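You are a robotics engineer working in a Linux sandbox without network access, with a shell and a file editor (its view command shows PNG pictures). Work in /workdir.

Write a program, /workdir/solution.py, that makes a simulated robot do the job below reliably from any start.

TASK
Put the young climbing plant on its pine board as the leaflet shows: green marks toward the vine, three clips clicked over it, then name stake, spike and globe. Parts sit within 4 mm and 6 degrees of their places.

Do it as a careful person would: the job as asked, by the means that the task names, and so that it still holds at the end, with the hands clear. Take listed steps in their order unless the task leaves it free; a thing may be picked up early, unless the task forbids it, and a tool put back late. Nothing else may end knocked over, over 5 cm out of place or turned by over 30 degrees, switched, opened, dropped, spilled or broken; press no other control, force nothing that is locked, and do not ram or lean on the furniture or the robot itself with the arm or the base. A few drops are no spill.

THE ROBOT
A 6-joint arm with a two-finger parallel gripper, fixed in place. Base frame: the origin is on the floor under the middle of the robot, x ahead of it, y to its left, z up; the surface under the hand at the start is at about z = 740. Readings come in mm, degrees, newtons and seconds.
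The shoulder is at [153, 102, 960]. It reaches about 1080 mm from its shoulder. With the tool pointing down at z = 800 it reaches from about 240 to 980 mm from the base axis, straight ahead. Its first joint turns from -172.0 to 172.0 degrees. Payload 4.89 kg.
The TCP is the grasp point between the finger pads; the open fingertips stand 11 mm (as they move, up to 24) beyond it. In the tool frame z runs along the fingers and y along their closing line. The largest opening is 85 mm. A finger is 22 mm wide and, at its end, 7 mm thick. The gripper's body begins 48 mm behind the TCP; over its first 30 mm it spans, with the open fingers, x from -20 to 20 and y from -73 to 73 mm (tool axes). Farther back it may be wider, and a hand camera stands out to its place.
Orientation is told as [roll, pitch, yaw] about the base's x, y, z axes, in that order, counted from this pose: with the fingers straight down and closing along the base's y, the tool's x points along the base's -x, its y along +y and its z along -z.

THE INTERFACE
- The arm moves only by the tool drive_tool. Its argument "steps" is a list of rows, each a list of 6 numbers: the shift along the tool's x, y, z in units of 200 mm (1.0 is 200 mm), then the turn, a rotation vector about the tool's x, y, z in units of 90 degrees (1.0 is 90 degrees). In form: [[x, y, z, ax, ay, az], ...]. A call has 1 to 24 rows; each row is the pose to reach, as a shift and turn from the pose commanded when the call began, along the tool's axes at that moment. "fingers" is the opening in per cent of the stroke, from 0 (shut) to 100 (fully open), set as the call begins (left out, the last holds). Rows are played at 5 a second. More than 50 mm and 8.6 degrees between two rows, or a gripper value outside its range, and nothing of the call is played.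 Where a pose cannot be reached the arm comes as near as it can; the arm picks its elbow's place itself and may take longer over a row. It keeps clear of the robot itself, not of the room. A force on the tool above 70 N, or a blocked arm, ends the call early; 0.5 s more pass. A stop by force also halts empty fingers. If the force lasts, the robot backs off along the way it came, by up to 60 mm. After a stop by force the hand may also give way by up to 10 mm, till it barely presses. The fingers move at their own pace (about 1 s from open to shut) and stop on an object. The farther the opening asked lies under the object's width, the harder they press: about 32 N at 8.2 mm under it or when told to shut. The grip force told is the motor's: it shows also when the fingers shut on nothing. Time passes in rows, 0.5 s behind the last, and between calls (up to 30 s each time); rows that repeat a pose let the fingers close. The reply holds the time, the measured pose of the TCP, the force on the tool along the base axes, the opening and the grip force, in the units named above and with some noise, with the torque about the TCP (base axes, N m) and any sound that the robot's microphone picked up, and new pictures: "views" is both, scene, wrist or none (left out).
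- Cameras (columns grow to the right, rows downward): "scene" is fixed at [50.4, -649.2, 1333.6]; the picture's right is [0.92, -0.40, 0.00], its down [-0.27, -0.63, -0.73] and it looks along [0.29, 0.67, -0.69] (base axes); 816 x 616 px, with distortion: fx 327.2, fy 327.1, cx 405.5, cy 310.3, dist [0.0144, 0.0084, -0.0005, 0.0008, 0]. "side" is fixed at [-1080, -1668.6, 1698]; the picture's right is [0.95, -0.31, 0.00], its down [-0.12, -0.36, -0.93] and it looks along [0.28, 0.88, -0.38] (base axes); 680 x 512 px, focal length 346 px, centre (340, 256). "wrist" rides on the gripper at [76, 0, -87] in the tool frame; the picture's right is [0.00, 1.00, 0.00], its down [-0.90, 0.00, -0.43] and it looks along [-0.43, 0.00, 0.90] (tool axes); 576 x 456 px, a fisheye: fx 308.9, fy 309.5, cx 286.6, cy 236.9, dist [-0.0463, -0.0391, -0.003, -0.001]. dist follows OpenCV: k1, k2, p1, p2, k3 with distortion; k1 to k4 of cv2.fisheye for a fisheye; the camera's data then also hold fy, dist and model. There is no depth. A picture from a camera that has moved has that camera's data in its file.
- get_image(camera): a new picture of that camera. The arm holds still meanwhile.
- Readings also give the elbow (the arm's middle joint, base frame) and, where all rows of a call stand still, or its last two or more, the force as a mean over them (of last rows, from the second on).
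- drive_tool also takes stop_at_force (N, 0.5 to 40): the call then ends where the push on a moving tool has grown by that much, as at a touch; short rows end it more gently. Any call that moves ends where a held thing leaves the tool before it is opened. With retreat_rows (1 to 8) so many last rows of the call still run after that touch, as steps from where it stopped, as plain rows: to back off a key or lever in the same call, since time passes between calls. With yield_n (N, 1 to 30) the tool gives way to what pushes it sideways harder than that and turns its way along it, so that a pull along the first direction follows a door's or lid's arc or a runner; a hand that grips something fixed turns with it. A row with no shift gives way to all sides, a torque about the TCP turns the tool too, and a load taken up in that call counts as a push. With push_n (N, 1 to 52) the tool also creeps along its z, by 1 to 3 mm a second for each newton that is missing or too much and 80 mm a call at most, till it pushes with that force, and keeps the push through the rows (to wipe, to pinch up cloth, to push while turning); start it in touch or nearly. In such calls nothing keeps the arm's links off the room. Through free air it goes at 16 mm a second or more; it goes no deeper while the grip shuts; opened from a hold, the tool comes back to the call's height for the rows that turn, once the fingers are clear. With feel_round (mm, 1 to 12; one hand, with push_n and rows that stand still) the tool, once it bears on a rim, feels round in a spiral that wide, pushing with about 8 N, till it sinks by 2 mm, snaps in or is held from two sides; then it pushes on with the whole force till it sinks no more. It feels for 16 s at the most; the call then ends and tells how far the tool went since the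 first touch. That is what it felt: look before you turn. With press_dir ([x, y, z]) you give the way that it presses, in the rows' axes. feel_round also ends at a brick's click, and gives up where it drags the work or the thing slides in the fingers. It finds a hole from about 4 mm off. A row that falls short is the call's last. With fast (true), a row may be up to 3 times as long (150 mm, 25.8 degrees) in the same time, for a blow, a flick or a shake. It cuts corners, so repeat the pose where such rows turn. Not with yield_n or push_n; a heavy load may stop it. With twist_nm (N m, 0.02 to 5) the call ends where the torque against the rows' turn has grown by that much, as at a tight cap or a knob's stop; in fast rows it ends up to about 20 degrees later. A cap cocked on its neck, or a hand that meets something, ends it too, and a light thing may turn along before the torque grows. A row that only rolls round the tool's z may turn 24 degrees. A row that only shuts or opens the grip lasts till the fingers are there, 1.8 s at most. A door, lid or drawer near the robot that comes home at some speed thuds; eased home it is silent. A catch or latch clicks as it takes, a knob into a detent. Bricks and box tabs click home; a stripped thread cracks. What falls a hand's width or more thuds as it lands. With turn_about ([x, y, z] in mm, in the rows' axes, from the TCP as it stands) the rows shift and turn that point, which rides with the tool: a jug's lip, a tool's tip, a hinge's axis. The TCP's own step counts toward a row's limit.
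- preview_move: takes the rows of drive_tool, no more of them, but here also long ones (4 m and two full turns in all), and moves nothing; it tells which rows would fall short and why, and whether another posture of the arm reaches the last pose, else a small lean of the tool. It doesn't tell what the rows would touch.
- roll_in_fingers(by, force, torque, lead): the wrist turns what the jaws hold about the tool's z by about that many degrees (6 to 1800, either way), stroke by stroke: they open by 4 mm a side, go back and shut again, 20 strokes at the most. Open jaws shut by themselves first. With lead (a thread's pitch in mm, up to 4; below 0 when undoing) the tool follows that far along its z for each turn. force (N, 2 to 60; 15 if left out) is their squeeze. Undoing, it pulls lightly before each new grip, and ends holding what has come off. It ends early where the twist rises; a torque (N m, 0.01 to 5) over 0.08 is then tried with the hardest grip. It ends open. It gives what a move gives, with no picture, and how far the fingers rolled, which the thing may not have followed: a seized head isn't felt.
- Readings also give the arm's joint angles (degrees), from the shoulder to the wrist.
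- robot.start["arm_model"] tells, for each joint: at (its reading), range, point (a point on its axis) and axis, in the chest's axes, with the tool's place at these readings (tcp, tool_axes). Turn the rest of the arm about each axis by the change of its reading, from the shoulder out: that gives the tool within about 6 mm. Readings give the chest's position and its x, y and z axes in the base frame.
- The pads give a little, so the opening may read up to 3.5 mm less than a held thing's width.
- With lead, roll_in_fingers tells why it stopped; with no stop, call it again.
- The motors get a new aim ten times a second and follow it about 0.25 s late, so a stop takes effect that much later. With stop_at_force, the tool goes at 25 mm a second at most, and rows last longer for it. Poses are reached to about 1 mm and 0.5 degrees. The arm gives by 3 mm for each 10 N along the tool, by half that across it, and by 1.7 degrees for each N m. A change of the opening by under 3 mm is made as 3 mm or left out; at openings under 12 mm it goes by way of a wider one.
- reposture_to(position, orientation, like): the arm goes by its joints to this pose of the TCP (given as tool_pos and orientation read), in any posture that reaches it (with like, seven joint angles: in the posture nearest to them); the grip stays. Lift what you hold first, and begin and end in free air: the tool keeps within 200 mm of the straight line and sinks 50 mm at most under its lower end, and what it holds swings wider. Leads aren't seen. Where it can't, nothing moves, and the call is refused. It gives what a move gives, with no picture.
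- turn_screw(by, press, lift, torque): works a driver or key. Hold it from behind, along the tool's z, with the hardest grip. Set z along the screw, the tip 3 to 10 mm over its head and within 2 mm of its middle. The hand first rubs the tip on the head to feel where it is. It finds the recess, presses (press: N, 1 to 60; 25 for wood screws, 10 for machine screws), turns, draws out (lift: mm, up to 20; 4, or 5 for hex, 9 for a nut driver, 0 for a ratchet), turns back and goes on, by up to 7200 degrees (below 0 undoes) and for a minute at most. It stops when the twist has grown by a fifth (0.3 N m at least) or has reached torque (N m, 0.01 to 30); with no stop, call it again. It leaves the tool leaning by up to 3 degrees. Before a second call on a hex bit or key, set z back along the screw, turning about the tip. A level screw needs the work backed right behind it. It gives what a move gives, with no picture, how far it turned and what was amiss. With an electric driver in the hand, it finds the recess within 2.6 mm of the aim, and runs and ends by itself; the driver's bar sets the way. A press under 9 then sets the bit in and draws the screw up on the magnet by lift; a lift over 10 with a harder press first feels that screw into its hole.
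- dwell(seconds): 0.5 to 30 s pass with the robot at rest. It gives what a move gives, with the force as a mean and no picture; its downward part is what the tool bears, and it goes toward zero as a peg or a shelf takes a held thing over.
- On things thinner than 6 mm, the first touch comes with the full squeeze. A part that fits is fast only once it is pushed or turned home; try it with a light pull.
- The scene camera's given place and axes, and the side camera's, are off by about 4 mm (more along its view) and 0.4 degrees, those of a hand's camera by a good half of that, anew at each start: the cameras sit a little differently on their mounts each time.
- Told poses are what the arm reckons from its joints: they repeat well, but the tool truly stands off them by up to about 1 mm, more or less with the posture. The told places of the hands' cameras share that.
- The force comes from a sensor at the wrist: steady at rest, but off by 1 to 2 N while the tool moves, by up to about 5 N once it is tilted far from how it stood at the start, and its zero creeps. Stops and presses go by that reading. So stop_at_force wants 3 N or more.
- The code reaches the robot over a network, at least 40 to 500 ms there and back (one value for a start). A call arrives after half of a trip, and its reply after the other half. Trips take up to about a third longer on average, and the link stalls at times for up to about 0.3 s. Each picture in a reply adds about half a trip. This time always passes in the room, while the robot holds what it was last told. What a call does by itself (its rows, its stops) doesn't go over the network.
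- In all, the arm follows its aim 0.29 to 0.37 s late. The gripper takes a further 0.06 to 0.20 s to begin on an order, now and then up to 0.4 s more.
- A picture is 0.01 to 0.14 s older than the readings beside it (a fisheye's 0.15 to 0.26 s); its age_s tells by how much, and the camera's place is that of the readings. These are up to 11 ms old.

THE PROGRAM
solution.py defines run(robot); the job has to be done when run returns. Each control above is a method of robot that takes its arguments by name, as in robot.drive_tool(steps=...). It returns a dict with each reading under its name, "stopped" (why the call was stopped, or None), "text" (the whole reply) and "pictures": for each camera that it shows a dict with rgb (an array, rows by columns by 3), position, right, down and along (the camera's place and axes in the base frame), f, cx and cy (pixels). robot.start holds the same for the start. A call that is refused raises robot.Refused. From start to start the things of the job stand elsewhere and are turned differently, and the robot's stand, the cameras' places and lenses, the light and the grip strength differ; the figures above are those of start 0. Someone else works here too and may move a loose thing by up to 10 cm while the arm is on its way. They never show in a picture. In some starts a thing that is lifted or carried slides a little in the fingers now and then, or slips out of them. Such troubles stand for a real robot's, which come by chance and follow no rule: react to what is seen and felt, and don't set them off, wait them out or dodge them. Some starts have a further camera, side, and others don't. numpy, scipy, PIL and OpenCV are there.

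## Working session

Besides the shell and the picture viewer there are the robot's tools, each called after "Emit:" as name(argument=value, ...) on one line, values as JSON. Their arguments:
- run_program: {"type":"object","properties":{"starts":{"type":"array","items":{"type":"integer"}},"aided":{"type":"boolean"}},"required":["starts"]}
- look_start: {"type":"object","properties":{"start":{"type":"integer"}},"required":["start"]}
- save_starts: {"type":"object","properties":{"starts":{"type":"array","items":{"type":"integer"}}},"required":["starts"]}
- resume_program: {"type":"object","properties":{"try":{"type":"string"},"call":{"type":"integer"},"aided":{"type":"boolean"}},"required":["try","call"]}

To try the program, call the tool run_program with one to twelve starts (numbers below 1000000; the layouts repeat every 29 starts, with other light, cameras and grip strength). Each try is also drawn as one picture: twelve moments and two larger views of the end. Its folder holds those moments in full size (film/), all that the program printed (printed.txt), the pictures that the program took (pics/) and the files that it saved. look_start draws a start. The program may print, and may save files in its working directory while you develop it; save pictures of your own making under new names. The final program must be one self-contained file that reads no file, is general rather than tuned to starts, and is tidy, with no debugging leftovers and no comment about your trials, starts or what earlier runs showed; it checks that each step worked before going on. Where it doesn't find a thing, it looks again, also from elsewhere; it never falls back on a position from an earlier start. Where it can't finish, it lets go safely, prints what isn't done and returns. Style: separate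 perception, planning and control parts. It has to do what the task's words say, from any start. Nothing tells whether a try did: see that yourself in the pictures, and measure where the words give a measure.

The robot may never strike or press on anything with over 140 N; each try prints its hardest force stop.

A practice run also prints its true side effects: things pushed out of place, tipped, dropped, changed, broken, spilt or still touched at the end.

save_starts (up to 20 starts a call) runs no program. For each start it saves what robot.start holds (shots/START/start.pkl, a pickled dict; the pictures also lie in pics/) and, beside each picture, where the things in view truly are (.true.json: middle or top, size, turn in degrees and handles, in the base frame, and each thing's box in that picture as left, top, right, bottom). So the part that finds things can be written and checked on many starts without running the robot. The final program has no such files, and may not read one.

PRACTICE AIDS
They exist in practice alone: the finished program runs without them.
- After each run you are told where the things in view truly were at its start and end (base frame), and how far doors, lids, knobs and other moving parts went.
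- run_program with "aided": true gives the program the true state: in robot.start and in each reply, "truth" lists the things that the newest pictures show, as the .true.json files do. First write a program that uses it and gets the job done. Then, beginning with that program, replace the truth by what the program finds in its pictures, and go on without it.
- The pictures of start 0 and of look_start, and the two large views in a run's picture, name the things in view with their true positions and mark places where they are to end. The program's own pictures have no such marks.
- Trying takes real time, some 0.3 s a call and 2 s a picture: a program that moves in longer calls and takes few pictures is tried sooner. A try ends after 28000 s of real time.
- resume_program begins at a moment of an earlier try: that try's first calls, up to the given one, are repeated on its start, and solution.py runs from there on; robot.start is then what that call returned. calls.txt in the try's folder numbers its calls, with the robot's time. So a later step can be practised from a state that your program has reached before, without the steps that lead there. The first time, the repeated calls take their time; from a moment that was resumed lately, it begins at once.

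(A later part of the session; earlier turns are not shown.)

Emit:
run_program(starts=[25,26,27,28], aided=true)

```text
start 25: the program ran to its end; ended at 884 s after 460 calls; force stops 0; side effects: none; picture: runs/057_start25/film.png
truly, at the start (base frame, mm): filled nursery pot middle [746.0, -59.0, 811.0], turned -17.0 degrees; notched pine board middle [459.0, 8.0, 767.0], turned 44.0 degrees; young climbing plant middle [538.0, 139.0, 918.0], turned -46.0 degrees; white name stake middle [859.0, -384.0, 797.0], turned -46.0 degrees; clay watering spike middle [595.0, -185.0, 788.0], turned 149.0 degrees; blue watering globe middle [971.0, -240.0, 797.0], turned -70.0 degrees; green vine clip middle [638.0, -230.0, 756.0], turned 37.0 degrees; green vine clip middle [864.0, -453.0, 756.0], turned -126.0 degrees; green vine clip middle [930.0, -177.0, 756.0], turned 92.0 degrees; staking kit board middle [683.0, -67.0, 761.0], turned -46.0 degrees
truly, at the end (base frame, mm): filled nursery pot middle [748.0, -60.0, 811.0], turned -4.0 degrees; notched pine board middle [750.0, -30.0, 979.0], turned -4.0 degrees; young climbing plant middle [746.0, -69.0, 980.0], turned -4.0 degrees; white name stake middle [698.0, -90.0, 868.0], turned 176.0 degrees; clay watering spike middle [793.0, -91.0, 843.0], turned -83.0 degrees; blue watering globe middle [793.0, -91.0, 892.0], turned -6.0 degrees; green vine clip middle [749.0, -43.0, 994.0], turned -4.0 degrees; green vine clip middle [749.0, -43.0, 1064.0], turned -4.0 degrees; green vine clip middle [749.0, -43.0, 924.0], turned -4.0 degrees
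truly, parts that move: mailer right inner wall turns from 90 (shut) to 0 (open) degrees: 0 at the start, 0 to 0 on the way, 0 at the end; mailer right front ear turns from 90 (shut) to 0 (open) degrees: -0 at the start, -0 to -0 on the way, -0 at the end; mailer right outer wall turns from 90 (shut) to 0 (open) degrees: -0 at the start, -0 to -0 on the way, -0 at the end; mailer front wall turns from 90 (shut) to 0 (open) degrees: 0 at the start, 0 to 0 on the way, 0 at the end; mailer left front ear turns from 90 (shut) to 0 (open) degrees: -0 at the start, -0 to -0 on the way, -0 at the end; mailer left outer wall turns from 90 (shut) to 0 (open) degrees: -0 at the start, -0 to -0 on the way, -0 at the end
t<seat F [ 1.5 -1.8 -1.6] w 47.7 g 22.5 p [787.1, -102.1, 946.4] 
[456 874s]  move line<insert<seat F [ 1.5 -1.   0.1] w 47.7 g 23.2 p [786.5, -102.2, 922.1] stopped in row 9: the force on the tool changed by as much as was aske
[457 876s]  move grip<release<insert F [ 1.3 -1.5 -0.1] w 56.4 g 0.1 p [786.5, -102.2, 922.1] 
[459 879s] track pot ok 0.92/50 e[-0.9  0.1 -0.5] y0.3 t0/0 sits<seat
[459 879s] track spike ok 0.95/44 e[-0.6 -0.7 -1.8] y0.0 t0/0 sits<seat
[459 879s] track globe ok 0.91/115 e[ 0.2  1.6 -1.5] y0.0 t3/0 sits<seat
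[459 879s] SITS globe True [0.5 2.7]
[460 884s] END cpu 119

start 26: the program ran to its end; ended at 1445 s after 694 calls; force stops 0; side effects: none; picture: runs/057_start26/film.png
truly, at the start (base frame, mm): filled nursery pot middle [583.0, -202.0, 811.0], turned 138.0 degrees; notched pine board middle [415.0, 42.0, 767.0], turned 2.0 degrees; young climbing plant middle [561.0, 87.0, 918.0], turned -88.0 degrees; white name stake middle [452.0, -517.0, 797.0], turned -88.0 degrees; clay watering spike middle [572.0, -397.0, 788.0], turned 4.0 degrees; blue watering globe middle [527.0, -568.0, 797.0], turned 133.0 degrees; green vine clip middle [446.0, -422.0, 756.0], turned -81.0 degrees; green vine clip middle [490.0, -368.0, 756.0], turned 27.0 degrees; green vine clip middle [407.0, -547.0, 756.0], turned -168.0 degrees; staking kit board middle [532.0, -164.0, 761.0], turned -88.0 degrees
truly, at the end (base frame, mm): filled nursery pot middle [581.0, -200.0, 811.0], turned -21.0 degrees; notched pine board middle [591.0, -172.0, 979.0], turned -21.0 degrees; young climbing plant middle [578.0, -208.0, 980.0], turned -21.0 degrees; white name stake middle [443.0, -371.0, 750.0], turned 20.0 degrees; clay watering spike middle [615.0, -243.0, 843.0], turned 73.0 degrees; blue watering globe middle [615.0, -243.0, 892.0], turned -120.0 degrees; green vine clip middle [586.0, -184.0, 994.0], turned -21.0 degrees; green vine clip middle [586.0, -184.0, 924.0], turned -21.0 degrees; green vine clip middle [586.0, -184.0, 1064.0], turned -21.0 degrees
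truly, parts that move: mailer front wall turns from 90 (shut) to 0 (open) degrees: 0 at the start, 0 to 0 on the way, 0 at the end
 [ 0.7 -1.1 -0.8] w 47.6 g 13.7 p [605.8, -252.1, 943.9] 
[690 1436s]  move line<insert<seat F [ 0.8 -1.1  0.5] w 47.6 g 13.4 p [606.2, -251.9, 920.0] stopped in row 9: the force on the tool changed by as much as was aske
[691 1438s]  move grip<release<insert F [ 0.9 -1.1 -0.1] w 56.8 g 0.1 p [606.2, -251.9, 920.0] 
[693 1440s] track pot ok 0.94/69 e[ 0.6  1.1 -0.1] y-0.1 t0/0 sits<seat
[693 1440s] track spike ok 0.92/38 e[ 0.5  0.2 -1.6] y0.0 t0/0 sits<seat
[693 1440s] track globe ok 0.82/117 e[ 1.9  1.7 -1.2] y0.0 t2/0 sits<seat
[693 1440s] SITS globe True [0.5 2.3]
[694 1445s] END cpu 230

start 27: the program ran to its end; ended at 940 s after 483 calls; force stops 0; side effects: none; picture: runs/057_start27/film.png
truly, at the start (base frame, mm): filled nursery pot middle [760.0, 1.0, 811.0], turned -127.0 degrees; notched pine board middle [496.0, 23.0, 767.0], turned 45.0 degrees; young climbing plant middle [572.0, 157.0, 918.0], turned -45.0 degrees; white name stake middle [907.0, -358.0, 797.0], turned -45.0 degrees; clay watering spike middle [908.0, -110.0, 788.0], turned -72.0 degrees; blue watering globe middle [897.0, -227.0, 797.0], turned 168.0 degrees; green vine clip middle [793.0, -256.0, 756.0], turned -103.0 degrees; green vine clip middle [601.0, -155.0, 755.0], turned -72.0 degrees; green vine clip middle [794.0, -156.0, 756.0], turned -48.0 degrees; staking kit board middle [723.0, -46.0, 761.0], turned -45.0 degrees
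truly, at the end (base frame, mm): filled nursery pot middle [759.0, 5.0, 811.0], turned 0.0 degrees; notched pine board middle [759.0, 35.0, 979.0], turned 0.0 degrees; young climbing plant middle [760.0, -4.0, 980.0], turned 0.0 degrees; white name stake middle [752.0, -168.0, 750.0], turned 17.0 degrees; clay watering spike middle [807.0, -22.0, 843.0], turned -14.0 degrees; blue watering globe middle [807.0, -22.0, 892.0], turned -92.0 degrees; green vine clip middle [759.0, 22.0, 994.0], turned 0.0 degrees; green vine clip middle [759.0, 22.0, 1064.0], turned 0.0 degrees; green vine clip middle [759.0, 22.0, 924.0], turned 0.0 degrees
truly, parts that move: mailer front wall turns from 90 (shut) to 0 (open) degrees: 0 at the start, 0 to 0 on the way, 0 at the end; mailer right front ear turns from 90 (shut) to 0 (open) degrees: -0 at the start, -0 to -0 on the way, -0 at the end
sert<seat F [-1.8 -0.6 -0.4] w 47.6 g 11.3 p [801.9, -33.2, 945.2] 
[479 931s]  move line<insert<seat F [-1.2 -0.7  1. ] w 47.6 g 11.5 p [802.5, -33.0, 920.7] stopped in row 9: the force on the tool changed by as much as was aske
[480 933s]  move grip<release<insert F [-1.6 -0.4  0.7] w 56.8 g 0.0 p [802.5, -32.9, 920.7] 
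[482 935s] track pot ok 0.94/67 e[ 0.4 -0.   0. ] y0.9 t0/0 sits<seat
[482 935s] track spike ok 0.97/36 e[-0.3 -0.5 -1.3] y0.0 t1/0 sits<seat
[482 935s] track globe ok 0.93/112 e[ 0.7  2.8 -1. ] y0.0 t4/0 sits<seat
[482 935s] SITS globe True [0.7 3.8]
[483 940s] END cpu 136

start 28: the program ran to its end; ended at 1160 s after 557 calls; force stops 0; side effects: none; picture: runs/057_start28/film.png
truly, at the start (base frame, mm): filled nursery pot middle [595.0, 246.0, 811.0], turned 28.0 degrees; notched pine board middle [332.0, 262.0, 767.0], turned 45.0 degrees; young climbing plant middle [409.0, 395.0, 918.0], turned -45.0 degrees; white name stake middle [741.0, -122.0, 797.0], turned -45.0 degrees; clay watering spike middle [671.0, -4.0, 788.0], turned 36.0 degrees; blue watering globe middle [862.0, -11.0, 797.0], turned 81.0 degrees; green vine clip middle [794.0, -136.0, 756.0], turned -164.0 degrees; green vine clip middle [752.0, 120.0, 756.0], turned -105.0 degrees; green vine clip middle [624.0, 79.0, 756.0], turned 57.0 degrees
truly, at the end (base frame, mm): filled nursery pot middle [591.0, 248.0, 811.0], turned 25.0 degrees; notched pine board middle [578.0, 275.0, 979.0], turned 26.0 degrees; young climbing plant middle [595.0, 240.0, 980.0], turned 25.0 degrees; white name stake middle [588.0, 70.0, 750.0], turned -38.0 degrees; clay watering spike middle [646.0, 241.0, 843.0], turned -103.0 degrees; blue watering globe middle [646.0, 242.0, 892.0], turned -170.0 degrees; green vine clip middle [584.0, 263.0, 1064.0], turned 26.0 degrees; green vine clip middle [584.0, 264.0, 994.0], turned -154.0 degrees; green vine clip middle [584.0, 264.0, 924.0], turned 26.0 degrees
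at F [ 4.  -0.1 -1.4] w 47.6 g 12.4 p [646.6, 228.8, 921.2] stopped in row 8: the force on the tool changed by as much as was aske
[554 1152s]  move grip<release<insert F [ 3.7 -0.2 -1.5] w 56.7 g 0.1 p [646.6, 228.8, 921.2] 
[556 1155s] track pot ok 0.97/65 e[-0.6  0.7  0.6] y0.4 t0/0 sits<seat
[556 1155s] track spike ok 0.92/40 e[-0.4  1.5 -1.1] y0.0 t1/0 sits<seat
[556 1155s] track globe ok 0.86/117 e[ 0.1  2.4 -0.8] y0.0 t2/0 sits<seat
[556 1155s] SITS globe True [0.8 2. ]
[557 1160s]  move rise<stand_clear F [ 1.5 -1.2  0.4] w 56.7 g 0.0 p [599.2, 159.6, 1260.0] 
[557 1160s] END cpu 121
```

```bash
cd /workdir; for s in 26 27 28; do grep -n -E "=====|FORCED|PICK|FAILED|^[a-z]|FALLEN|find stake" runs/057_start$s/printed.txt | cut -c1-170 | sed -n '/===== stake/,/===== spike/p'; echo; done
```

```text
292:[425 899s] ===== stake cpu 144
296:[429 911s] PICK stake 0 tilt 0 room 17
302:[443 946s] FORCED DROP stake [ 468.6 -312.2  931.1]
304:stake: forced
306:[459 976s] find stake ok 0.74/93 e[ 36.4   8.9 -43. ] y84.1 t90/175 refind<search
307:[459 976s] FALLEN stake ok 0.77/162 0.83 e[-1.3 -0.2 -1.4] y-0.2 t175/175 up[0.08, 0.02, -1.0] refind<search
311:[469 1020s] PICK stake sr15 tilt 0 room 7
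325:[495 1088s] PICK stake s4 tilt 0 room 44
338:[517 1121s] PICK stake 9 tilt 0 room 29
350:stake: the pot is not where it was
358:[549 1178s] STEP FAILED stake
359:[550 1182s] ===== spike cpu 194

224:[295 609s] ===== stake cpu 104
228:[300 621s] PICK stake 1 tilt 0 room 45
233:[309 637s] FORCED DROP stake [ 889.6 -377.3  912.4]
235:stake: forced
238:[325 662s] find stake ok 1.0/112 e[-0.3 -0.3 -1.4] y6.0 t104/104 refind<search
243:[335 680s] PICK stake 9 tilt 0 room 53
253:stake: the pot is not where it was
262:stake: the pot is not where it was
272:stake: the pot is not where it was
273:[383 760s] STEP FAILED stake
278:[394 785s] ===== spike cpu 124

241:[342 733s] ===== stake cpu 86
244:[347 746s] PICK stake 1 tilt 0 room 46
249:[356 765s] FORCED DROP stake [ 722.8 -139.8  912.7]
250:stake: forced
252:[373 797s] find stake ok 0.97/119 e[-0.4 -0.3 -0.7] y1.7 t107/107 refind<search
257:[383 818s] PICK stake 9 tilt 0 room 50
267:stake: the pot is not where it was
278:stake: the pot is not where it was
289:stake: the pot is not where it was
290:[429 908s] STEP FAILED stake
294:[441 941s] ===== spike cpu 107
```

```bash
cd /workdir; sed -n 296,360p runs/057_start26/printed.txt | cut -c1-190; echo; sed -n 236,276p runs/057_start27/printed.txt | cut -c1-190
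```

```text
[429 911s] PICK stake 0 tilt 0 room 17
[430 914s]  move grip<travel<pick F [-0.7 -0.9 -0.2] w 59.2 g 0.1 p [424.7, -540.5, 875.8] 
[434 928s] track stake ok 0.99/146 e[-1.2  0.1 -1.3] y-0.8 t6/7 pick<pick
[438 934s]  move line<pick<pick F [0.3 1.  1. ] w 59.2 g 0.0 p [457.9, -516.9, 838.2] 
[439 936s]  move grip<pick<pick F [0.2 1.  1.1] w 46.1 g 18.4 p [458.0, -516.8, 838.4] 
[441 939s] weigh stake 0.9/223 e[-1.1  0.2 -0.8] y-0.2 t6/6 d [ 1.6 -0.3 -6.1 -0.   0.2 -0.4] pick<pick
[443 946s] FORCED DROP stake [ 468.6 -312.2  931.1]
[444 948s]  move travel<seat F [0.5 0.2 0.3] w 62.1 g 0.0 p [469.0, -312.6, 931.9]  heard: thud
stake: forced
[445 950s]  move grip<get_clear_of_dropped<recover F [0.5 0.3 0.3] w 53.1 g 0.1 p [469.0, -312.6, 931.9] 
[459 976s] find stake ok 0.74/93 e[ 36.4   8.9 -43. ] y84.1 t90/175 refind<search
[459 976s] FALLEN stake ok 0.77/162 0.83 e[-1.3 -0.2 -1.4] y-0.2 t175/175 up[0.08, 0.02, -1.0] refind<search
[461 1001s] track stake ok 0.9/136 e[ 2.2 -7.4 -2.8] y1.5 t173/175 look_closely<locate
[463 1008s] track stake ok 0.96/178 e[-0.4 -0.5 -1. ] y-1.3 t175/175 look_closely<locate
[469 1020s] track stake ok 0.6/108 e[-0.4 -0.6 -1.2] y-0.6 t175/175 locate<take
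[469 1020s] PICK stake sr15 tilt 0 room 7
[470 1031s]  move grip<travel<pick F [ 0.5 -2.5 -0.5] w 53.1 g 0.1 p [502.9, -92.6, 908.2] 
[473 1039s] track stake ok 0.94/213 e[-0.4 -0.5 -1.2] y-0.7 t175/175 pick<pick
[477 1045s]  move line<pick<pick F [ 1.2 -2.4 -0.3] w 53.1 g 0.0 p [495.1, -216.8, 775.7] 
[478 1047s]  move grip<pick<pick F [ 0.6 -1.7 -0.6] w 46.1 g 13.4 p [495.1, -216.8, 775.7] 
[479 1049s]  move line<pick<pick F [ 1.8 -1.7 -5.9] w 46.1 g 14.4 p [495.4, -216.9, 804.4] 
[480 1049s] weigh stake 0.81/152 e[-2.3 -1.3  0.1] y-0.5 t176/174 d [-2.4  1.  -0.4  0.2  1.9 -0.6] pick<pick
[481 1055s]  move travel<put_down<set_aside F [ 0.9 -2.3 -0.8] w 46.1 g 13.6 p [486.1, -259.5, 795.6] 
[484 1065s] weigh stake 0.98/157 e[ 0.  -1.2 -0.3] y-25.4 t90/88 d [ 0.4 -0.5  0.4 -0.6  1.2 -0.5] put_down<set_aside
[484 1065s] track spike ok 0.96/142 e[-0.8 -0.2  0.4] y0.0 t0/0 follow<put_down
[488 1072s]  move line<put_down<set_aside F [ 1.9 -3.6 -0.6] w 46.1 g 13.4 p [448.1, -384.8, 773.6] 
[489 1074s]  move grip<release<put_down F [ 1.7 -3.8 -0.8] w 60.3 g 0.0 p [448.1, -384.9, 773.6] 
[493 1084s] track stake ok 0.97/176 e[-0.7  2.5  4.2] y5.3 t94/90 look_closely<locate
[495 1088s] track stake ok 0.96/173 e[-0.3 -0.8 -0.7] y61.2 t91/90 look_closely<locate
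[495 1088s] PICK stake s4 tilt 0 room 44
[496 1091s]  move grip<travel<pick F [ 0.3 -2.1 -0.3] w 19.7 g 0.0 p [406.9, -364.8, 831.2] 
[498 1094s] track spike ok 1.0/74 e[-2.4  2.  -0.2] y0.0 t0/0 follow<pick
[498 1094s] track stake ok 0.98/124 e[-0.8  0.  -0.2] y45.9 t90/90 pick<pick
[502 1101s]  move line<pick<pick F [ 0.  -0.9  1.9] w 19.7 g 0.6 p [441.3, -368.8, 775.1] stopped in row 6: the force on the tool changed by as much as was aske
[503 1102s]  move grip<pick<pick F [ 0.  -0.9  1.4] w 11.9 g 19.7 p [441.3, -368.8, 775.3] 
[505 1105s] weigh stake 0.92/91 e[-0.6  0.7 -0.9] y31.8 t91/90 d [ 0.6 -0.6  0.2 -0.3  0.2 -0.1] pick<pick
[507 1106s] weigh stake 0.92/91 e[ 0.   0.6 -1.2] y33.6 t90/89 d [ 0.6 -0.6  0.2 -0.3  0.2 -0.1] put_down<set_aside
[511 1112s]  move line<put_down<set_aside F [-0.5 -0.8  1. ] w 11.9 g 19.5 p [443.4, -370.7, 776.4] 
[512 1114s]  move grip<release<put_down F [-0.7 -0.8  0.7] w 25.5 g 0.1 p [443.4, -370.7, 776.4] 
[515 1118s] track stake ok 0.95/177 e[-0.2  0.3 -0.1] y-1.9 t91/90 look_closely<locate
[517 1121s] track spike ok 0.99/74 e[-3.6  0.3 -0.6] y0.0 t0/0 follow<look_at
[517 1121s] track stake ok 0.94/175 e[-0.  -0.  -0.1] y39.0 t91/90 look_closely<locate
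[517 1121s] PICK stake 9 tilt 0 room 29
[518 1124s]  move grip<travel<pick F [ 0.2 -1.9 -0.1] w 53.9 g 0.1 p [408.6, -369.4, 827.9] 
[520 1127s] track spike ok 1.0/82 e[-2.5  1.7  0.1] y0.0 t0/0 follow<pick
[520 1127s] track stake ok 0.98/176 e[-0.4  0.6  0. ] y48.2 t90/90 pick<pick
[524 1133s]  move line<pick<pick F [-0.6 -0.5  1.3] w 54.5 g 0.1 p [450.2, -390.7, 771.5] 
[525 1135s]  move grip<pick<pick F [0.6 0.5 4.6] w 46.1 g 18.3 p [451.2, -390.5, 772.9] 
[526 1137s]  move line<pick<pick F [-0.3 -0.5  0. ] w 46.1 g 18.1 p [450.7, -390.1, 831.5] 
[527 1137s] weigh stake 0.95/228 e[-0.5  0.2 -1.2] y56.5 t90/90 d [ 0.9 -0.2  0.3 -0.   0.2 -0.2] pick<pick
[530 1147s] weigh stake 0.82/230 e[ 0.9  0.8 -0.5] y-0.2 t0/1 d [ 0.9 -0.2  0.3 -0.   0.2 -0.2] insert<seat
[530 1147s] track pot ok 0.97/73 e[1.3 0.5 0.3] y-1.1 t0/0 sight_seat<insert
[536 1154s] weigh stake 0.81/228 e[ 0.3  1.2 -1.3] y-0.1 t0/0 d [ 0.9 -0.2  0.3 -0.   0.2 -0.2] insert<seat
[536 1154s] track pot NO 0.67/100 e[1.3 0.5 0.3] y-1.1 t0/0 sight_seat<insert
stake: the pot is not where it was
[539 1159s] weigh stake 0.85/228 e[-0.1  0.1 -0.7] y-0.7 t41/40 d [ 0.9 -0.2  0.3 -0.   0.2 -0.2] look_at<look_closely
[539 1159s] track pot ok 0.83/141 e[ 1.   0.1 -0.1] y-0.4 t0/0 look_closely<locate
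[541 1164s] weigh stake 0.88/229 e[ 0.4  0.1 -1.3] y-0.4 t40/40 d [ 0.9 -0.2  0.3 -0.   0.2 -0.2] look_at<look_closely
[541 1164s] track pot ok 0.81/131 e[ 0.7  0.3 -0.3] y-0.1 t0/0 look_closely<locate
[543 1168s] weigh stake 0.96/228 e[-0.7 -0.1 -1.1] y18.9 t90/89 d [ 0.9 -0.2  0.3 -0.   0.2 -0.2] put_down<set_aside
[547 1174s]  move line<put_down<set_aside F [-0.3 -1.2  0.6] w 46.1 g 14.2 p [450.0, -391.5, 773.5] 
[548 1176s]  move grip<release<put_down F [-0.2 -1.3  0.4] w 60.0 g 0.0 p [450.0, -391.5, 773.5] 
[549 1178s] STEP FAILED stake
[550 1182s] ===== spike cpu 194
[552 1185s] track spike ok 0.99/130 e[-2.  -0.2  0.2] y0.0 t0/0 look_closely<locate

[311 640s]  move grip<get_clear_of_dropped<recover F [-0.6  0.5 -0.6] w 53.2 g 0.1 p [889.6, -377.2, 912.8] 
[325 662s] track globe ok 0.98/118 e[ 0.  -0.3 -2.5] y0.0 t0/0 follow<look_at
[325 662s] find stake ok 1.0/112 e[-0.3 -0.3 -1.4] y6.0 t104/104 refind<search
[326 668s]  move travel<look_at<look_closely F [-0.1  1.4  0.9] w 85.2 g 0.0 p [847.7, -368.7, 827.8] 
[327 668s] track stake ok 0.93/168 e[ 0.8 -2.2 -3.3] y5.8 t104/104 look_closely<locate
[329 672s] track stake ok 0.99/172 e[ 0.3 -0.  -1.3] y7.7 t104/104 look_closely<locate
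[335 680s] track stake ok 0.99/138 e[-0.1  0.  -1.1] y7.1 t104/104 locate<take
[335 680s] PICK stake 9 tilt 0 room 53
[336 684s]  move grip<travel<pick F [-0.4  0.8  1.3] w 54.0 g 0.0 p [861.8, -337.1, 855.8] 
[338 687s] track stake ok 0.74/170 e[-0.2  0.1 -1. ] y7.3 t104/104 pick<pick
[342 694s]  move line<pick<pick F [-0.9  0.1  0.2] w 54.0 g 0.0 p [843.0, -418.0, 766.4] 
[343 696s]  move grip<pick<pick F [-1.1  0.   0.4] w 46.0 g 18.2 p [842.9, -418.1, 766.5] 
[345 698s] weigh stake 0.82/224 e[ 0.7  0.9 -0.4] y4.8 t105/104 d [-2.1  0.2 -1.2  0.3  1.2  0.8] pick<pick
[348 708s] weigh stake 0.82/226 e[ 0.   0.2 -0.8] y-0.8 t0/1 d [-2.1  0.2 -1.2  0.3  1.2  0.8] insert<seat
[348 708s] track pot ok 0.9/64 e[ 0.1 -1.   0.4] y0.8 t0/0 sight_seat<insert
[355 715s] weigh stake 0.92/225 e[-0.1  0.9 -0. ] y-0.8 t0/1 d [-2.1  0.2 -1.2  0.3  1.2  0.8] insert<seat
[355 715s] track pot NO 0.59/95 e[ 0.1 -1.   0.4] y0.8 t0/0 sight_seat<insert
stake: the pot is not where it was
[358 721s] weigh stake 0.94/226 e[-0.2  0.4 -1. ] y0.9 t41/40 d [-2.1  0.2 -1.2  0.3  1.2  0.8] look_at<look_closely
[358 721s] track pot ok 0.87/146 e[ 0.4 -0.6 -0.1] y0.8 t0/0 look_closely<locate
[360 724s] weigh stake 0.92/224 e[-0.1  0.4 -0.5] y-0.1 t41/40 d [-2.1  0.2 -1.2  0.3  1.2  0.8] look_at<look_closely
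[360 724s] track pot ok 0.81/125 e[ 0.1  0.1 -0.5] y0.9 t0/0 look_closely<locate
[362 730s] weigh stake 0.8/241 e[ 0.6  0.4 -0.5] y-1.0 t0/1 d [-2.1  0.2 -1.2  0.3  1.2  0.8] insert<seat
[362 730s] track pot ok 0.91/64 e[ 0.4 -0.   0.2] y0.9 t0/0 sight_seat<insert
[369 738s] weigh stake 0.89/225 e[-0.1  1.1  0. ] y-1.0 t0/1 d [-2.1  0.2 -1.2  0.3  1.2  0.8] insert<seat
[369 738s] track pot NO 0.58/91 e[ 0.4 -0.   0.2] y0.9 t0/0 sight_seat<insert
stake: the pot is not where it was
[372 744s] weigh stake 0.96/226 e[ 0.2  0.4 -0.7] y-0.2 t41/40 d [-2.1  0.2 -1.2  0.3  1.2  0.8] look_at<look_closely
[372 744s] track spike ok 0.99/112 e[-0.1 -0.3  0.1] y0.0 t0/0 follow<look_at
[372 744s] track pot ok 0.9/144 e[ 0.4 -0.  -0.2] y0.9 t0/0 look_closely<locate
[374 747s] weigh stake 0.92/224 e[ 0.  -0.2 -1.2] y0.5 t41/40 d [-2.1  0.2 -1.2  0.3  1.2  0.8] look_at<look_closely
[374 747s] track pot ok 0.84/125 e[ 0.1  0.3 -0.5] y0.8 t0/0 look_closely<locate
[376 753s] weigh stake 0.77/226 e[ 0.3 -0.1  0.6] y0.2 t2/1 d [-5.  -0.  -0.6  0.1  3.6  1.2] insert<seat
[376 753s] track pot ok 0.9/62 e[0.6 0.2 0.3] y0.8 t0/0 sight_seat<insert
[383 760s] weigh stake 0.91/226 e[ 0.1 -0.  -0.1] y-0.3 t0/3 d [-5.  -0.  -0.6  0.1  3.6  1.2] insert<seat
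[383 760s] track pot NO 0.5/116 e[0.6 0.2 0.3] y0.8 t0/0 sight_seat<insert
stake: the pot is not where it was
[383 760s] STEP FAILED stake
[387 772s] weigh stake 0.95/225 e[-0.2 -0.2  0.1] y30.3 t89/87 d [-4.8  0.  -1.   0.3  3.4  1.3] put_down<set_aside
[387 772s] track spike ok 1.0/85 e[-2.2  1.3 -0.2] y0.0 t0/0 follow<put_down
[391 778s]  move line<put_down<set_aside F [-1.1  0.3  0. ] w 46.0 g 18.2 p [759.4, -189.9, 773.8] 
```

```bash
cd /workdir; cat src/50_plans.py
```

```text
# ======================================================================================
# Planning: grasps, ways into the pot, and viewpoints
# ======================================================================================

CAMERA_PLACE, CAMERA_AIM = np.array([76.0, 0.0, -87.0]), unit([-0.43, 0.0, 0.903])


class Grasp:
    """The tool's pose in a part's frame, the openings that go with it, and where the approach begins.

    The fingertips end `over` beyond the point; with a `dip` they press that far on, onto the bench under a thin part.
    """

    def __init__(self, point, over, axes, width, spread, shut=0.0, approach=62, give=2.5, dip=0.0):
        self.pose = Pose(point, axes).backed(Hand.tip_at(width) - over)
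        self.width, self.spread, self.shut, self.give, self.dip = width, spread, shut, give, dip
        self.standoff = self.pose.backed(approach) if np.isscalar(approach) else self.pose.shifted(approach)


def board_grasp(side, level, lean, over):
    """The board by its edges from the front or the back, or by its faces from a side."""
    width = 12.0 if side % 180 else 29.9
    return Grasp((0, 0, level), over, tool_axes(side, lean), width, width + 20)


def fallen_plant_grasps():
    """The plant by its stem or by a bare stretch of its vine, from every side on which its leaves leave room."""
    for lean, roll in itertools.product((70, 90, 55), (180, 0)):
        yield Grasp((22, 0, 66.5), 5.2, tool_axes(0, lean, roll), 6.0, 24)
    vine = spaced(VINE, 4.0)
    ways = (45, 6, 0), (70, 6, 0), (70, 6, 180), (90, 6, 180), (90, 6, 0), (45, -3, 0), (90, 1.5, 0), (90, 1.5, 180)
    for (lean, over, roll), level, side in itertools.product(ways, (124, 198, 256), range(0, 360, 15)):
        grasp = Grasp((36.3, 0, level), over, tool_axes(side, lean, roll), 5.6, 24)
        points = np.vstack([FOLIAGE.points, vine[np.abs(vine[:, 2] - level) > 25]])
        if min(Hand.at(grasp.spread).distance(grasp.pose.backed(by).local(points)).min() for by in (0, 20, 40, 60)) > 5:
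            yield grasp


def stake_grasp(yaw, lean):
    """The stake by the edges of its plate."""
    width = 46 * math.cos(math.radians(yaw))
    return Grasp((0, 0, 77), 7, tool_axes(yaw, lean), width, 59, width - 6)


def flat_stake_grasp(level, lean, roll=0):
    """The lying stake by the edges of its plate or its post, with the corners of the pads down on the bench."""
    width, axes = 46.0 if level > 60 else 12.0, tool_axes(0, lean, roll)
    return Grasp((1, 0, level) - 11 * np.sign(axes[0, 0]) * axes[:, 0], 0, axes, width, width + 8, width - 6, dip=1.5)


def tab_grasp(lean, roll=0.0):
    """The clip by its tab, the pads as deep as the bench and the clip's shoulders allow."""
    sine, cosine = math.sin(math.radians(abs(lean))), math.cos(math.radians(lean))
    height = max(-5.7 + 11 * sine, -3.0)
    if lean > 0:
        back = min(11 * cosine, (7 - height) * cosine / sine)
    else:
        back = 11 * cosine + 12.7 * sine / cosine
    return Grasp((-7.8 - back, 0, height), 0, tool_axes(0, lean, roll), 12.0, 26)


def span_grasp(one, other, lean, roll, short=3.0):
    """The clip between two opposite points of its outline; leaning, the pads' lower corners reach `short` past them."""
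    one, other = np.append(one, 0.0), np.append(other, 0.0)
    yaw, width = bearing(other - one) - 90, flat(other - one)
    ahead = np.sign(lean) * (11 * math.cos(math.radians(lean)) - short) * heading(yaw)
    height = max(-5.0 + 11 * math.sin(math.radians(abs(lean))), -2.5)
    return Grasp((one + other) / 2 + ahead + height * Z, 0, tool_axes(yaw, lean, roll), width, width + 12, 25, give=width - 29)


GRASPS = {
    "board": ([Grasp((0, 0, level), 9.5, tool_axes(0, 45), 29.9, 50, approach=approach)
               for level in (170, 185) for approach in (62, (-55, 0, 0))]
              + [board_grasp(side, level, lean, over) for lean, over in ((45, 6), (45, -4.5), (70, 0.5), (90, 4))
                 for level in (175, 250, 120) for side in (0, 180, 90, -90)]),
    "plant": [Grasp((22, 0, 66.5), 5.2, tool_axes(0, lean), 6.0, 24, approach=approach)
              for approach in ((-60, 0, 40), (-38, 0, 30)) for lean in (45, 38, 30)],
    "clip": [tab_grasp(lean) for lean in (45, 38, 52, 30)],
    "stake": ([stake_grasp(yaw, lean) for yaw in (0, 10, -10) for lean in (55, 45, 65)]
              + [flat_stake_grasp(72, lean) for lean in (75, 45, 65, 55)]),
    "spike": [Grasp((0, 0, 72), over, tool_axes(0, lean), 29.4, 48, 24) for over in (7, 4) for lean in (45, 35)],
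    "globe": [Grasp((0, 0, 72), 10, tool_axes(0, lean), 47.6, 66, 43) for lean in (62, 70, 52)],
}
# Grasps that only serve to move a part to a place where it can be taken properly, the surest first.
CLIP_DIAGONALS = [((x, -side * y), (21, side * 16.6)) for x, y in ((-2.5, 16.6), (-21, 6)) for side in (1, -1)]
SHIFTING_GRASPS = {
    "plant": list(fallen_plant_grasps()),
    "clip": ([span_grasp((5, -16.6), (5, 16.6), lean, roll) for lean in (0, 20, -20, 40, -40, 52, -52) for roll in (0, 180)]
             + [tab_grasp(lean, roll) for lean in (0, 20, -20, 35, 50) for roll in (0, 180)]
             + [span_grasp(*ends, lean, roll) for lean in (0, 20, -20, 40, -40, 52, -52) for ends in CLIP_DIAGONALS for roll in (0, 180)]
             + [span_grasp(*ends, lean, roll, 5.5) for lean in (52, -52) for ends in CLIP_DIAGONALS[2:] for roll in (0, 180)]),
    "stake": ([flat_stake_grasp(level, lean, roll) for level, lean in ((72, 75), (76, 105), (50, 75), (53, 105), (72, 55), (76, 125),
                                                                       (53, 125), (76, 142), (72, 40), (30, 105), (30, 130)) for roll in (0, 180)]
              + [Grasp((0, -13, 74), 6, tool_axes(90, lean, roll), 2.0, 24, give=1.2) for lean in (73, 50, 95, 30, 115) for roll in (0, 180)]),
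    "spike": [Grasp((0, 0, 67), 7, tool_axes(0, lean, roll), 29.4, 48, 24) for lean in (45, 70, 20, 95, 0, 120) for roll in (0, 180)],
    "globe": [Grasp((0, 0, 72), 10, tool_axes(0, lean, roll), 47.6, 66, 43) for lean in (62, 35, 85, 10, 110, 135) for roll in (0, 180)],
}
# Where a small part can be pinched as a last resort: a point, the closing line's heading and rise, and the width.
PINCH_SITES = {
    "clip": ([((-14, 0, 2.5), 90, 0, 12.0), ((4, 0, 2.5), 90, 0, 33.2), ((-14, 0, 0), 0, 90, 14.0)]
             + [site for side in (1, -1) for site in (((15, side * 15, 2.5), 90, 0, 3.3), ((7, side * 13.5, 2.5), 0, 0, 28.0),
                                                      ((2, side * 13, 0), 0, 90, 14.0))]
             + [((*np.add(one, other) / 2, 2.5), bearing(np.subtract(other, one)), 0, flat(np.subtract(other, one)))
                for one, other in CLIP_DIAGONALS]),
    "stake": [((0, 0, 74), 90, 0, 46.0), ((0, 0, 48), 90, 0, 12.0), ((0, 0, 81), 0, 0, 2.0), ((0, 16, 74), 0, 0, 2.0), ((0, -16, 74), 0, 0, 2.0)],
    "spike": [((0, 0, 65), 90, 0, 29.4), ((0, 0, 42), 90, 0, 20.5)],
    "globe": [((0, 0, 72), 90, rise, 47.6) for rise in (0, 25, 45)],
}


@functools.cache
def last_resort_grasps(kind):
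    """Pinches with the tips or the corners of the pads, from every side on which the part itself leaves room."""
    grasps = []
    for (side, over), (point, yaw, rise, width) in itertools.product(((0, 5), (7, 4), (-7, 4)), PINCH_SITES.get(kind, [])):
        for lean, roll in itertools.product(range(0, 360, 20), (0, 180)):
            axes = rot_z(yaw - 90) @ rot_x(rise) @ tool_axes(0, lean, roll)
            grasp = Grasp(point + side * axes[:, 0], over, axes, width, width + 7, max(width - 4.6, 0), 45, give=4.0)
            if all(Hand.at(opening).distance(grasp.pose.backed(by).local(BLOBS[kind].points)).min() > gap
                   for opening, by, gap in ((width + 3, 0, 0.5), (grasp.spread, 0, 1.5), (grasp.spread, 20, 1.5))):
                grasps.append(grasp)
    return grasps


# How else a part may be taken to stand: round ones turned at will, a clip upside down, the stake reversed or tipped in its holder.
STANCES = {name: [Pose(R=rot_z(spin)) for spin in range(0, 360, 15)] for name in ROUND}
STANCES["clip"] = [Pose(), Pose(R=rot_x(180))]
STANCES["stake"] = [Pose((0, 0, 12), rot_x(bank) @ rot_z(turn)) @ Pose((0, 0, -12)) for turn in (0, 180) for bank in (0, -6, 6)]


def at(x, y, z, pitch=0.0):
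    return Pose((x, y, z), rot_y(pitch))


def slanted(x, y, yaw):
    """A clip's pose beside its seat, from where the tip of its left arm is on the board."""
    return Pose((x - CLIP_HOME, y, 0), rot_z(yaw)) @ Pose((-21, 13.3, 0))


class Entry:
    """A part's way to its seat, as poses in the seat's frame, and the hand's way out.

    The fingers open by `slack` to let go; `nudge` is the step in which a missed opening is felt for; `home` are the
    heights over the seat that count as seated.
    """

    def __init__(self, outside, inside, slack, nudge, retreat=None, home=(-3, 3.5)):
        self.outside, self.inside, self.slack, self.retreat, self.home = outside, inside, slack, retreat, home
        self.nudges = nudge * np.array([(0, 0, 0), (1, 0, 0), (-1, 0, 0), (0, 1, 0), (0, -1, 0), (2, 0, 0), (-2, 0, 0)])

    def way_out(self, tool, seat):
        return tool.backed(62) if self.retreat is None else tool.shifted(seat.R @ self.retreat)


ENTRIES = {
    "board": Entry([at(0, 0, 125), at(0, 0, 88)], [at(0, 0, 70), at(0, 0, -4)], 20, 1.1),
    "plant": Entry([at(-50, 0, 85), at(-2, 0, 58)], [at(-1, 0, 15), at(0, 0, -3)], 14, 2.5),
    "clip": Entry([slanted(-48, -13.3, 0), slanted(-20, -13.3, 0)],
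                  [slanted(*step) for step in ((-12, -15.5, 12), (-3.2, -15.5, 12), (-3.2, -11.5, 12), (-3.2, -11.5, 6),
                                               (-3.2, -11.8, 0), (0, -13.3, 0), (6.7, -13.3, 0), (10, -13.3, 0))],
                  14, 1.1, (-45, 0, 0)),
    "stake": Entry([at(-35, 0, 62), at(0, 0, 59), at(0, 0, 40)],
                   [at(0, 0, 26), at(-1.6, 0, 12, -1.6), at(-1.6, 0, -4, -2.0)], 7, 2.0),
    "spike": Entry([at(-35, 0, 82), at(0, 0, 79), at(0, 0, 60)], [at(0, 0, 40), at(0, 0, 13)], 8.6, 3.5, home=(-3, 17)),
    "globe": Entry([at(-45, 0, 73), at(-25, 0, 46, -12), at(0, 0, 43, -12)],
                   [at(1, 0, 30, -10), at(0, 0, 24), at(0, 0, -4)], 8.4, 3.0),
}
STOWING = Entry([at(0, 0, 70), at(0, 0, 42)], [at(0, 0, 20), at(0, 0, -8)], 12, 2.5, home=(-8, 10))
# Where a part stands in its holder on the mat.
STANDS = {"plant": (31, 251, 2), "spike": (40, -190, 4), "globe": (40, -291, 4)}


class Pinch:
    """The tool's pose, in a clip's frame, in which the fingers span the clip's tab and the board's back."""

    def __init__(self, offset, axes, width, standoff):
        self.pose, self.width = Pose(np.add(offset, (-21, 0, 0)), tool_axes(*axes)), width
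        self.spread, self.standoff = width + 10, self.pose.backed(standoff)


PINCHES = {"clip 1": Pinch((30.2, 7.2, 6.3), (-124, 56.5, -33.5), 52.2, 80),
           "clip 2": Pinch((29.3, 7.8, 0.8), (-116, 91, 22), 53.4, 55),
           "clip 3": Pinch((30.2, 2.9, 3.2), (-127.5, 73, -26), 53.8, 80)}


def pinch_pose(name, poses):
    """The tool's pose for squeezing a clip that sits loosely in its notch."""
    seat = seat_of(name, poses)
    tab = seat.local(poses[name]((-21, 0, 0))) + (21, 0, 0)
    return seat @ Pose(np.clip(tab, (-4, -1, -2), (0, 1, 1))) @ PINCHES[name].pose


def finished(pot):
    """The poses of all parts once the job is done."""
    poses = {"pot": pot}
    for name in PARTS[1:]:
        poses[name] = seat_of(name, poses)
    return poses


def entry_room(planner, name, seat, grasp):
    """The arm's room while it seats a part; the hand's place among the potted parts is known to be free."""
    entry = ENTRIES[kind_of(name)]
    tools = [seat @ pose @ grasp.pose for pose in entry.outside + entry.inside[-1:]]
    tools.append(entry.way_out(tools[-1], seat))
    return min(planner.room(tool, grasp.width + entry.slack, PARTS, plenty=25) for tool in tools)


def assembly_room(planner, pot):
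    """The arm's least room over the whole job for a pose of the pot."""
    poses = finished(pot)
    built = planner.supposing(**{name: BLOBS[name].placed(poses[name]) for name in PARTS[:3]})
    least = math.inf
    for name in PARTS[1:]:
        least = min(least, entry_room(built, name, poses[name], GRASPS[kind_of(name)][0]))
        if name in PINCHES:
            pinch = PINCHES[name]
            least = min([least] + [built.room(poses[name] @ pose, pinch.spread, PARTS, plenty=25)
                                   for pose in (pinch.pose, pinch.standoff)])
        if least < 0:
            break
    return least


def best_pot_yaw(planner, pot):
    """The heading of the pot that lies deepest within those at which the whole job can be reached, and its merit."""
    yaws = bearing(pot.p) + np.arange(56, 132, 3.0)
    rooms = np.clip([assembly_room(planner, Pose.upright(*pot.p, yaw)) for yaw in yaws], -10, 25)
    merit = np.convolve(np.pad(rooms, 3, constant_values=-10), np.array([1, 2, 3, 4, 3, 2, 1]) / 16, "valid")
    best = np.argmax(merit - np.abs(wrap(yaws - pot.yaw)) / 50)
    return float(yaws[best]), float(min(merit[best], rooms[best]))


def best_pot_pose(planner, pot):
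    """A pose of the pot at which the whole job can be reached, shifted from the present one only where need be."""
    others = planner.supposing(BLOBS["pot"], pot=None)
    inward = heading(bearing(pot.p)) * np.sign(730 - flat(pot.p))
    best = (-math.inf, pot)
    for shift in [0 * Z] + [reach * rot_z(swing) @ inward for reach in (35, 70, 105) for swing in (0, 45, -45)]:
        way = [BLOBS["pot"].placed(pot.shifted(share * shift)).points for share in (0.5, 1)]
        on_mat = np.all(np.abs(planner.mat.local(pot.p + shift)[:2]) < np.subtract(MAT_HALF, 55))
        if not shift.any() or on_mat and min(thing.distance(np.vstack(way)).min() for thing in others.things.values()) > 6:
            yaw, merit = best_pot_yaw(planner, pot.shifted(shift))
            best = max(best, (merit, Pose.upright(*pot.p + shift, yaw)), key=lambda option: option[0])
            if merit > 5:
                break
    return best[1]


RIM_SPREAD = 28.0
ROOMY = 6.0
LIFTS = (30.0, 45.0, 60.0, 75.0)


def rim_stroke(planner, pot, goal):
    """Tool poses that move the pot by its rim, as far toward a goal as one stroke can."""
    shift, turn = pot.gap_to(goal)
    count = max(2, math.ceil(turn / 4), math.ceil(shift / 6))
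    stations = [pot.toward(goal, k / count) for k in range(count + 1)]
    best = ((1, 0), None)
    for side, first in itertools.product((90, -90), range(0, 360, 15)):
        grasp = Pose(R=rot_z(first)) @ Pose((75, 0, 136), tool_axes(side))
        stroke, least, roll = [], math.inf, None
        for k in range(count + 1):
            tool = stations[k] @ grasp
            q = planner.kin.joints(tool)
            if q is None or roll is not None and abs(q[5] - roll) > 30:
                break
            if k % 3 == 0 or k == count:
                room = min(planner.room(pose, RIM_SPREAD, ["pot"]) for pose in (tool, tool.backed(55)))
                if room < 20:
                    break
                least = min(least, room)
            stroke, roll = stroke + [tool], q[5]
        best = max(best, ((len(stroke), least), stroke), key=lambda option: option[0])
    return best[1]


def upward_of(name, part):
    """The way in which a part comes out of what it stands in."""
    return part.R[:, 2] if name in ("stake", "plant") and part.tilt < 30 else Z


def pick_room(planner, name, part, grasp, ignore=()):
    """The room while the hand closes in on a part and lifts it; the fingertips may come close to the bench."""
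    tool, others = part @ grasp.pose, planner.supposing(**{name: None})
    if tool.R[2, 2] > 0.1 or grasp.dip and part.R[2, 0] > -0.9:
        return -math.inf
    if any(others.room(tool.backed(grasp.dip), opening, ignore, plenty=1) < 0.2 for opening in (grasp.width, grasp.spread)):
        return -math.inf
    way = [part @ grasp.standoff, tool, tool.shifted(LIFTS[0] * upward_of(name, part))]
    camera = tool(Hand.at(grasp.spread).camera.corners)[:, 2].min() - MAT_TOP
    return min(camera, others.room_along(way, grasp.spread, ["floor", *ignore], enough=1.0))


def lift_of(planner, tool, upward, opening):
    """The pose over a grasp in which the loaded hand has most room."""
    poses = [tool.shifted(height * upward) for height in LIFTS]
    rooms = [planner.room(pose, opening, plenty=45) for pose in poses]
    return poses[int(np.argmax([room if min(rooms[:k + 1]) > min(rooms[0], 3) - 1 else -1e9 for k, room in enumerate(rooms)]))]


def pick_options(planner, name, part, grasps, ignore=(), usable=lambda grasp: True, least=2.0):
    """Ways to take a part, best first: its stance, the grasp, and the room that they leave."""
    options = []
    for rank, grasp in enumerate(grasps):
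        if sum(room > 8 for *_, room in options) >= 4:
            break
        for stance in STANCES.get(name, [Pose()]):
            room = pick_room(planner, name, part @ stance, grasp, ignore)
            if room > least and usable(grasp):
                q = planner.kin.joints(part @ stance @ grasp.standoff)
                ease = min(np.minimum(q - planner.kin.LOW, planner.kin.HIGH - q).min(), 30)
                merit = min(room, 12) + ease / 15 - abs(q[5]) / 120 - 6 * rank / max(len(grasps), 10) - 0.4 * (stance.tilt % 180)
                options.append((merit, stance, grasp, room))
    return [option[1:] for option in sorted(options, key=lambda option: -option[0])]


def best_room(options):
    return options[0][2] if options else -math.inf


def shifting_options(planner, name, part, desperate=True):
    """Ways to take a part only to move it; the plant only so that it can be stood up, if possible ready to be taken."""
    def options(ready):
        return pick_options(planner, name, part, SHIFTING_GRASPS.get(kind_of(name), []), usable=lambda grasp: (
            name != "plant" or any(standing_seats(planner, name, grasp.pose.inverse(), grasp.width, ready))))

    usual = options(True) or (options(False) if name == "plant" and part.tilt > 30 else [])
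    if usual or not desperate:
        return usual
    brushing = planner.supposing(**{other: thing.shrunk(5) for other, thing in planner.things.items() if other in ("pot", "plant")})
    grasps = last_resort_grasps(kind_of(name))
    return (pick_options(planner, name, part, grasps, least=1.0)
            or pick_options(brushing, name, part, SHIFTING_GRASPS[kind_of(name)] + grasps if grasps else [], least=1.0))


def part_to_shift(planner, name, loose, room):
    """Which of the loose parts to move so that one of them can be taken with more than the present room, if any."""
    own = best_room(shifting_options(planner, name, loose[name], desperate=False))
    if own >= ROOMY:
        return name
    grasps = GRASPS[kind_of(name)] + SHIFTING_GRASPS.get(kind_of(name), [])
    others = sorted((other for other in loose if other != name), key=lambda other: flat(loose[other].p - loose[name].p))
    for other in [other for other in others if other in CLIPS + ROUND][:3]:
        freed = best_room(pick_options(planner.supposing(**{other: None}), name, loose[name], grasps))
        if min(freed, best_room(shifting_options(planner, other, loose[other], desperate=False))) > max(room, own) + 2:
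            return other
    return name if own > room + 1 or room == own == -math.inf and shifting_options(planner, name, loose[name]) else None


def once_planted(planner, pot):
    """A planner for the time when board and plant stand in the pot."""
    poses = finished(pot)
    return planner.supposing(**{name: BLOBS[name].placed(poses[name]) for name in ("board", "plant")})


def laying_pose(name, hold, opening):
    """How a held part is let go on the bench: as it rests, or slanted by as much as the hand needs to keep clear."""
    kind, hand = kind_of(name), Hand.at(opening)
    rest = min((RESTS[kind][-1][0] @ stance for stance in STANCES[kind]), key=lambda rest: (rest @ hold.inverse()).R[2, 2])
    lean = heading(bearing((rest @ hold.inverse()).R[:, 2]) + 90)
    for slant in range(0, 61, 12):
        part = Pose(R=rot_vec(slant * lean)) @ rest
        tool = part @ hold.inverse()
        lowest = min(part(BLOBS[kind].points)[:, 2].min(), tool(hand.pad_corners)[:, 2].min() - 0.5)
        if min(tool(hand.corners[len(hand.pad_corners):])[:, 2].min() - 4, tool.backed(242).p[2] - 90) > lowest:
            break
    return part.shifted(-lowest * Z)


def free_spots(planner, pot, name, hold, opening):
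    """Poses on the mat where a held part can be laid down and later taken properly, or else at least more easily."""
    kind, now, later = kind_of(name), planner.supposing(), once_planted(planner, pot)
    laid, needed = laying_pose(name, hold, opening), SHAPES[kind].reach + 15
    spots = planner.mat(box_points((-125, -385, 0), (125, 385, 0), 32.0))
    clear = np.min([thing.distance(spots + 7 * Z) for world in (now, later) for thing in world.things.values()], axis=0)
    far = np.linalg.norm(spots - pot((-170, 0, 0)), axis=1)
    outlying = np.maximum(np.abs(planner.mat.local(spots)[:, :2]) - (70, 300), 0).sum(axis=1)
    order = np.argsort(far / 7 + outlying / 3 + np.abs(np.hypot(*spots.T[:2]) - 620) / 12 - np.minimum(clear, needed + 40))
    proper = GRASPS[kind][-1 if kind == "stake" else 0]
    for grasp, wanted in ((proper, 14), (proper, 8), (SHIFTING_GRASPS[kind][0], 8)):
        for index in order[clear[order] > needed]:
            for turn in (0, 30, -30, 60, -60, 90, -90, 135, -135, 180):
                spot = Pose.upright(*spots[index], bearing(spots[index]) + turn)
                tool = spot @ laid @ hold.inverse()
                way = (tool, tool.shifted(50 * Z), tool.backed(55))
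                if (all(now.room(pose, max(opening + 14, 56), ["floor"], plenty=wanted) >= wanted for pose in way)
                        and pick_room(later, name, spot @ RESTS[kind][-1][0], grasp) > wanted):
                    yield spot @ laid
                    break


def standing_seats(planner, name, hold, opening, ready=True):
    """Poses in which a held part can be stood in its holder; if `ready`, so that it can be taken properly from there."""
    if name not in STANDS:
        return
    empty, place = planner.supposing(**{name: None}), planner.mat(STANDS[name])
    others = [thing for other, thing in empty.things.items() if other in PARTS or flat(thing.centre - place) > 10]
    for turn in sorted(range(-170, 181, 10), key=abs):
        seat = Pose.upright(*place, bearing(place) + turn)
        tools = [seat @ pose @ hold.inverse() for pose in STOWING.outside + [Pose()]]
        way = tools + [tools[-1].backed(62)]
        if (all(empty.room(tool, opening + STOWING.slack, plenty=3) > 2 for tool in way)
                and (not ready or pick_room(empty, name, seat, GRASPS[name][0]) > 4)
                and min(BLOBS[name].placed(seat).least(thing.distance, 10) for thing in others) > 8
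                and empty.room_along(way, opening + STOWING.slack, enough=2) > 2):
            yield seat


def withdrawal(planner, tool, opening):
    """The end of a move that swings the fingers down and back, out from under whatever may lean on the hand."""
    along, wrist = tool.R[:, 2], tool.backed(200).p
    axes = rot_vec(Pose(R=tool.R @ TOOL_DOWN).tilt * heading(bearing(along) + 90)) @ tool.R
    hanging = Pose((*wrist[:2], max(wrist[2] - 200, MAT_TOP + 50)), axes)
    start = min(planner.room(tool, opening) - 2, 6)
    for back, swing in itertools.product((140, 100, 60, 20), (0, 30, -30, 60, -60)):
        goal = hanging.shifted(-back * heading(bearing(along) + swing))
        if planner.room_along([tool, goal, goal], opening, enough=start) >= start:
            return goal
    return None


def shedding_ways(planner):
    """Ways to lay down what hangs on the hand: high over an open part of the mat, down, and aside with a turn."""
    for side, roll in ((90, 60), (-90, -60), (180, 0), (0, 90), (90, -60)):
        for place in planner.mat([(x, y, 70) for y in (260, 320, 200, -260) for x in (-10, -70)]):
            low = Pose(place, tool_axes(planner.mat.yaw))
            way = [low.shifted(290 * Z), low, Pose(place + 120 * heading(planner.mat.yaw + side), low.R @ rot_z(roll))]
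            if planner.room_along(way + [way[-1].shifted(170 * Z)], 85, enough=8) >= 8:
                yield way
                break


def viewpoints(planner, target, distance, yaw, lean, opening):
    """Free tool poses from which the camera faces a point, the nearest to the wished one first."""
    changes = itertools.product((1.0, 1.2, 1.45, 1.8), (0, 20, -20, 45, -45), (0, 12, 24, 36, 50, -15))
    for scale, swing, tilt in sorted(changes, key=lambda c: 70 * (c[0] - 1) + 0.5 * abs(c[1]) + abs(c[2])):
        axes = tool_axes(yaw + swing, lean + tilt)
        pose = Pose(target - axes @ (scale * distance * CAMERA_AIM + CAMERA_PLACE), axes)
        if planner.room(pose, opening, plenty=21) > 20:
            yield pose
```

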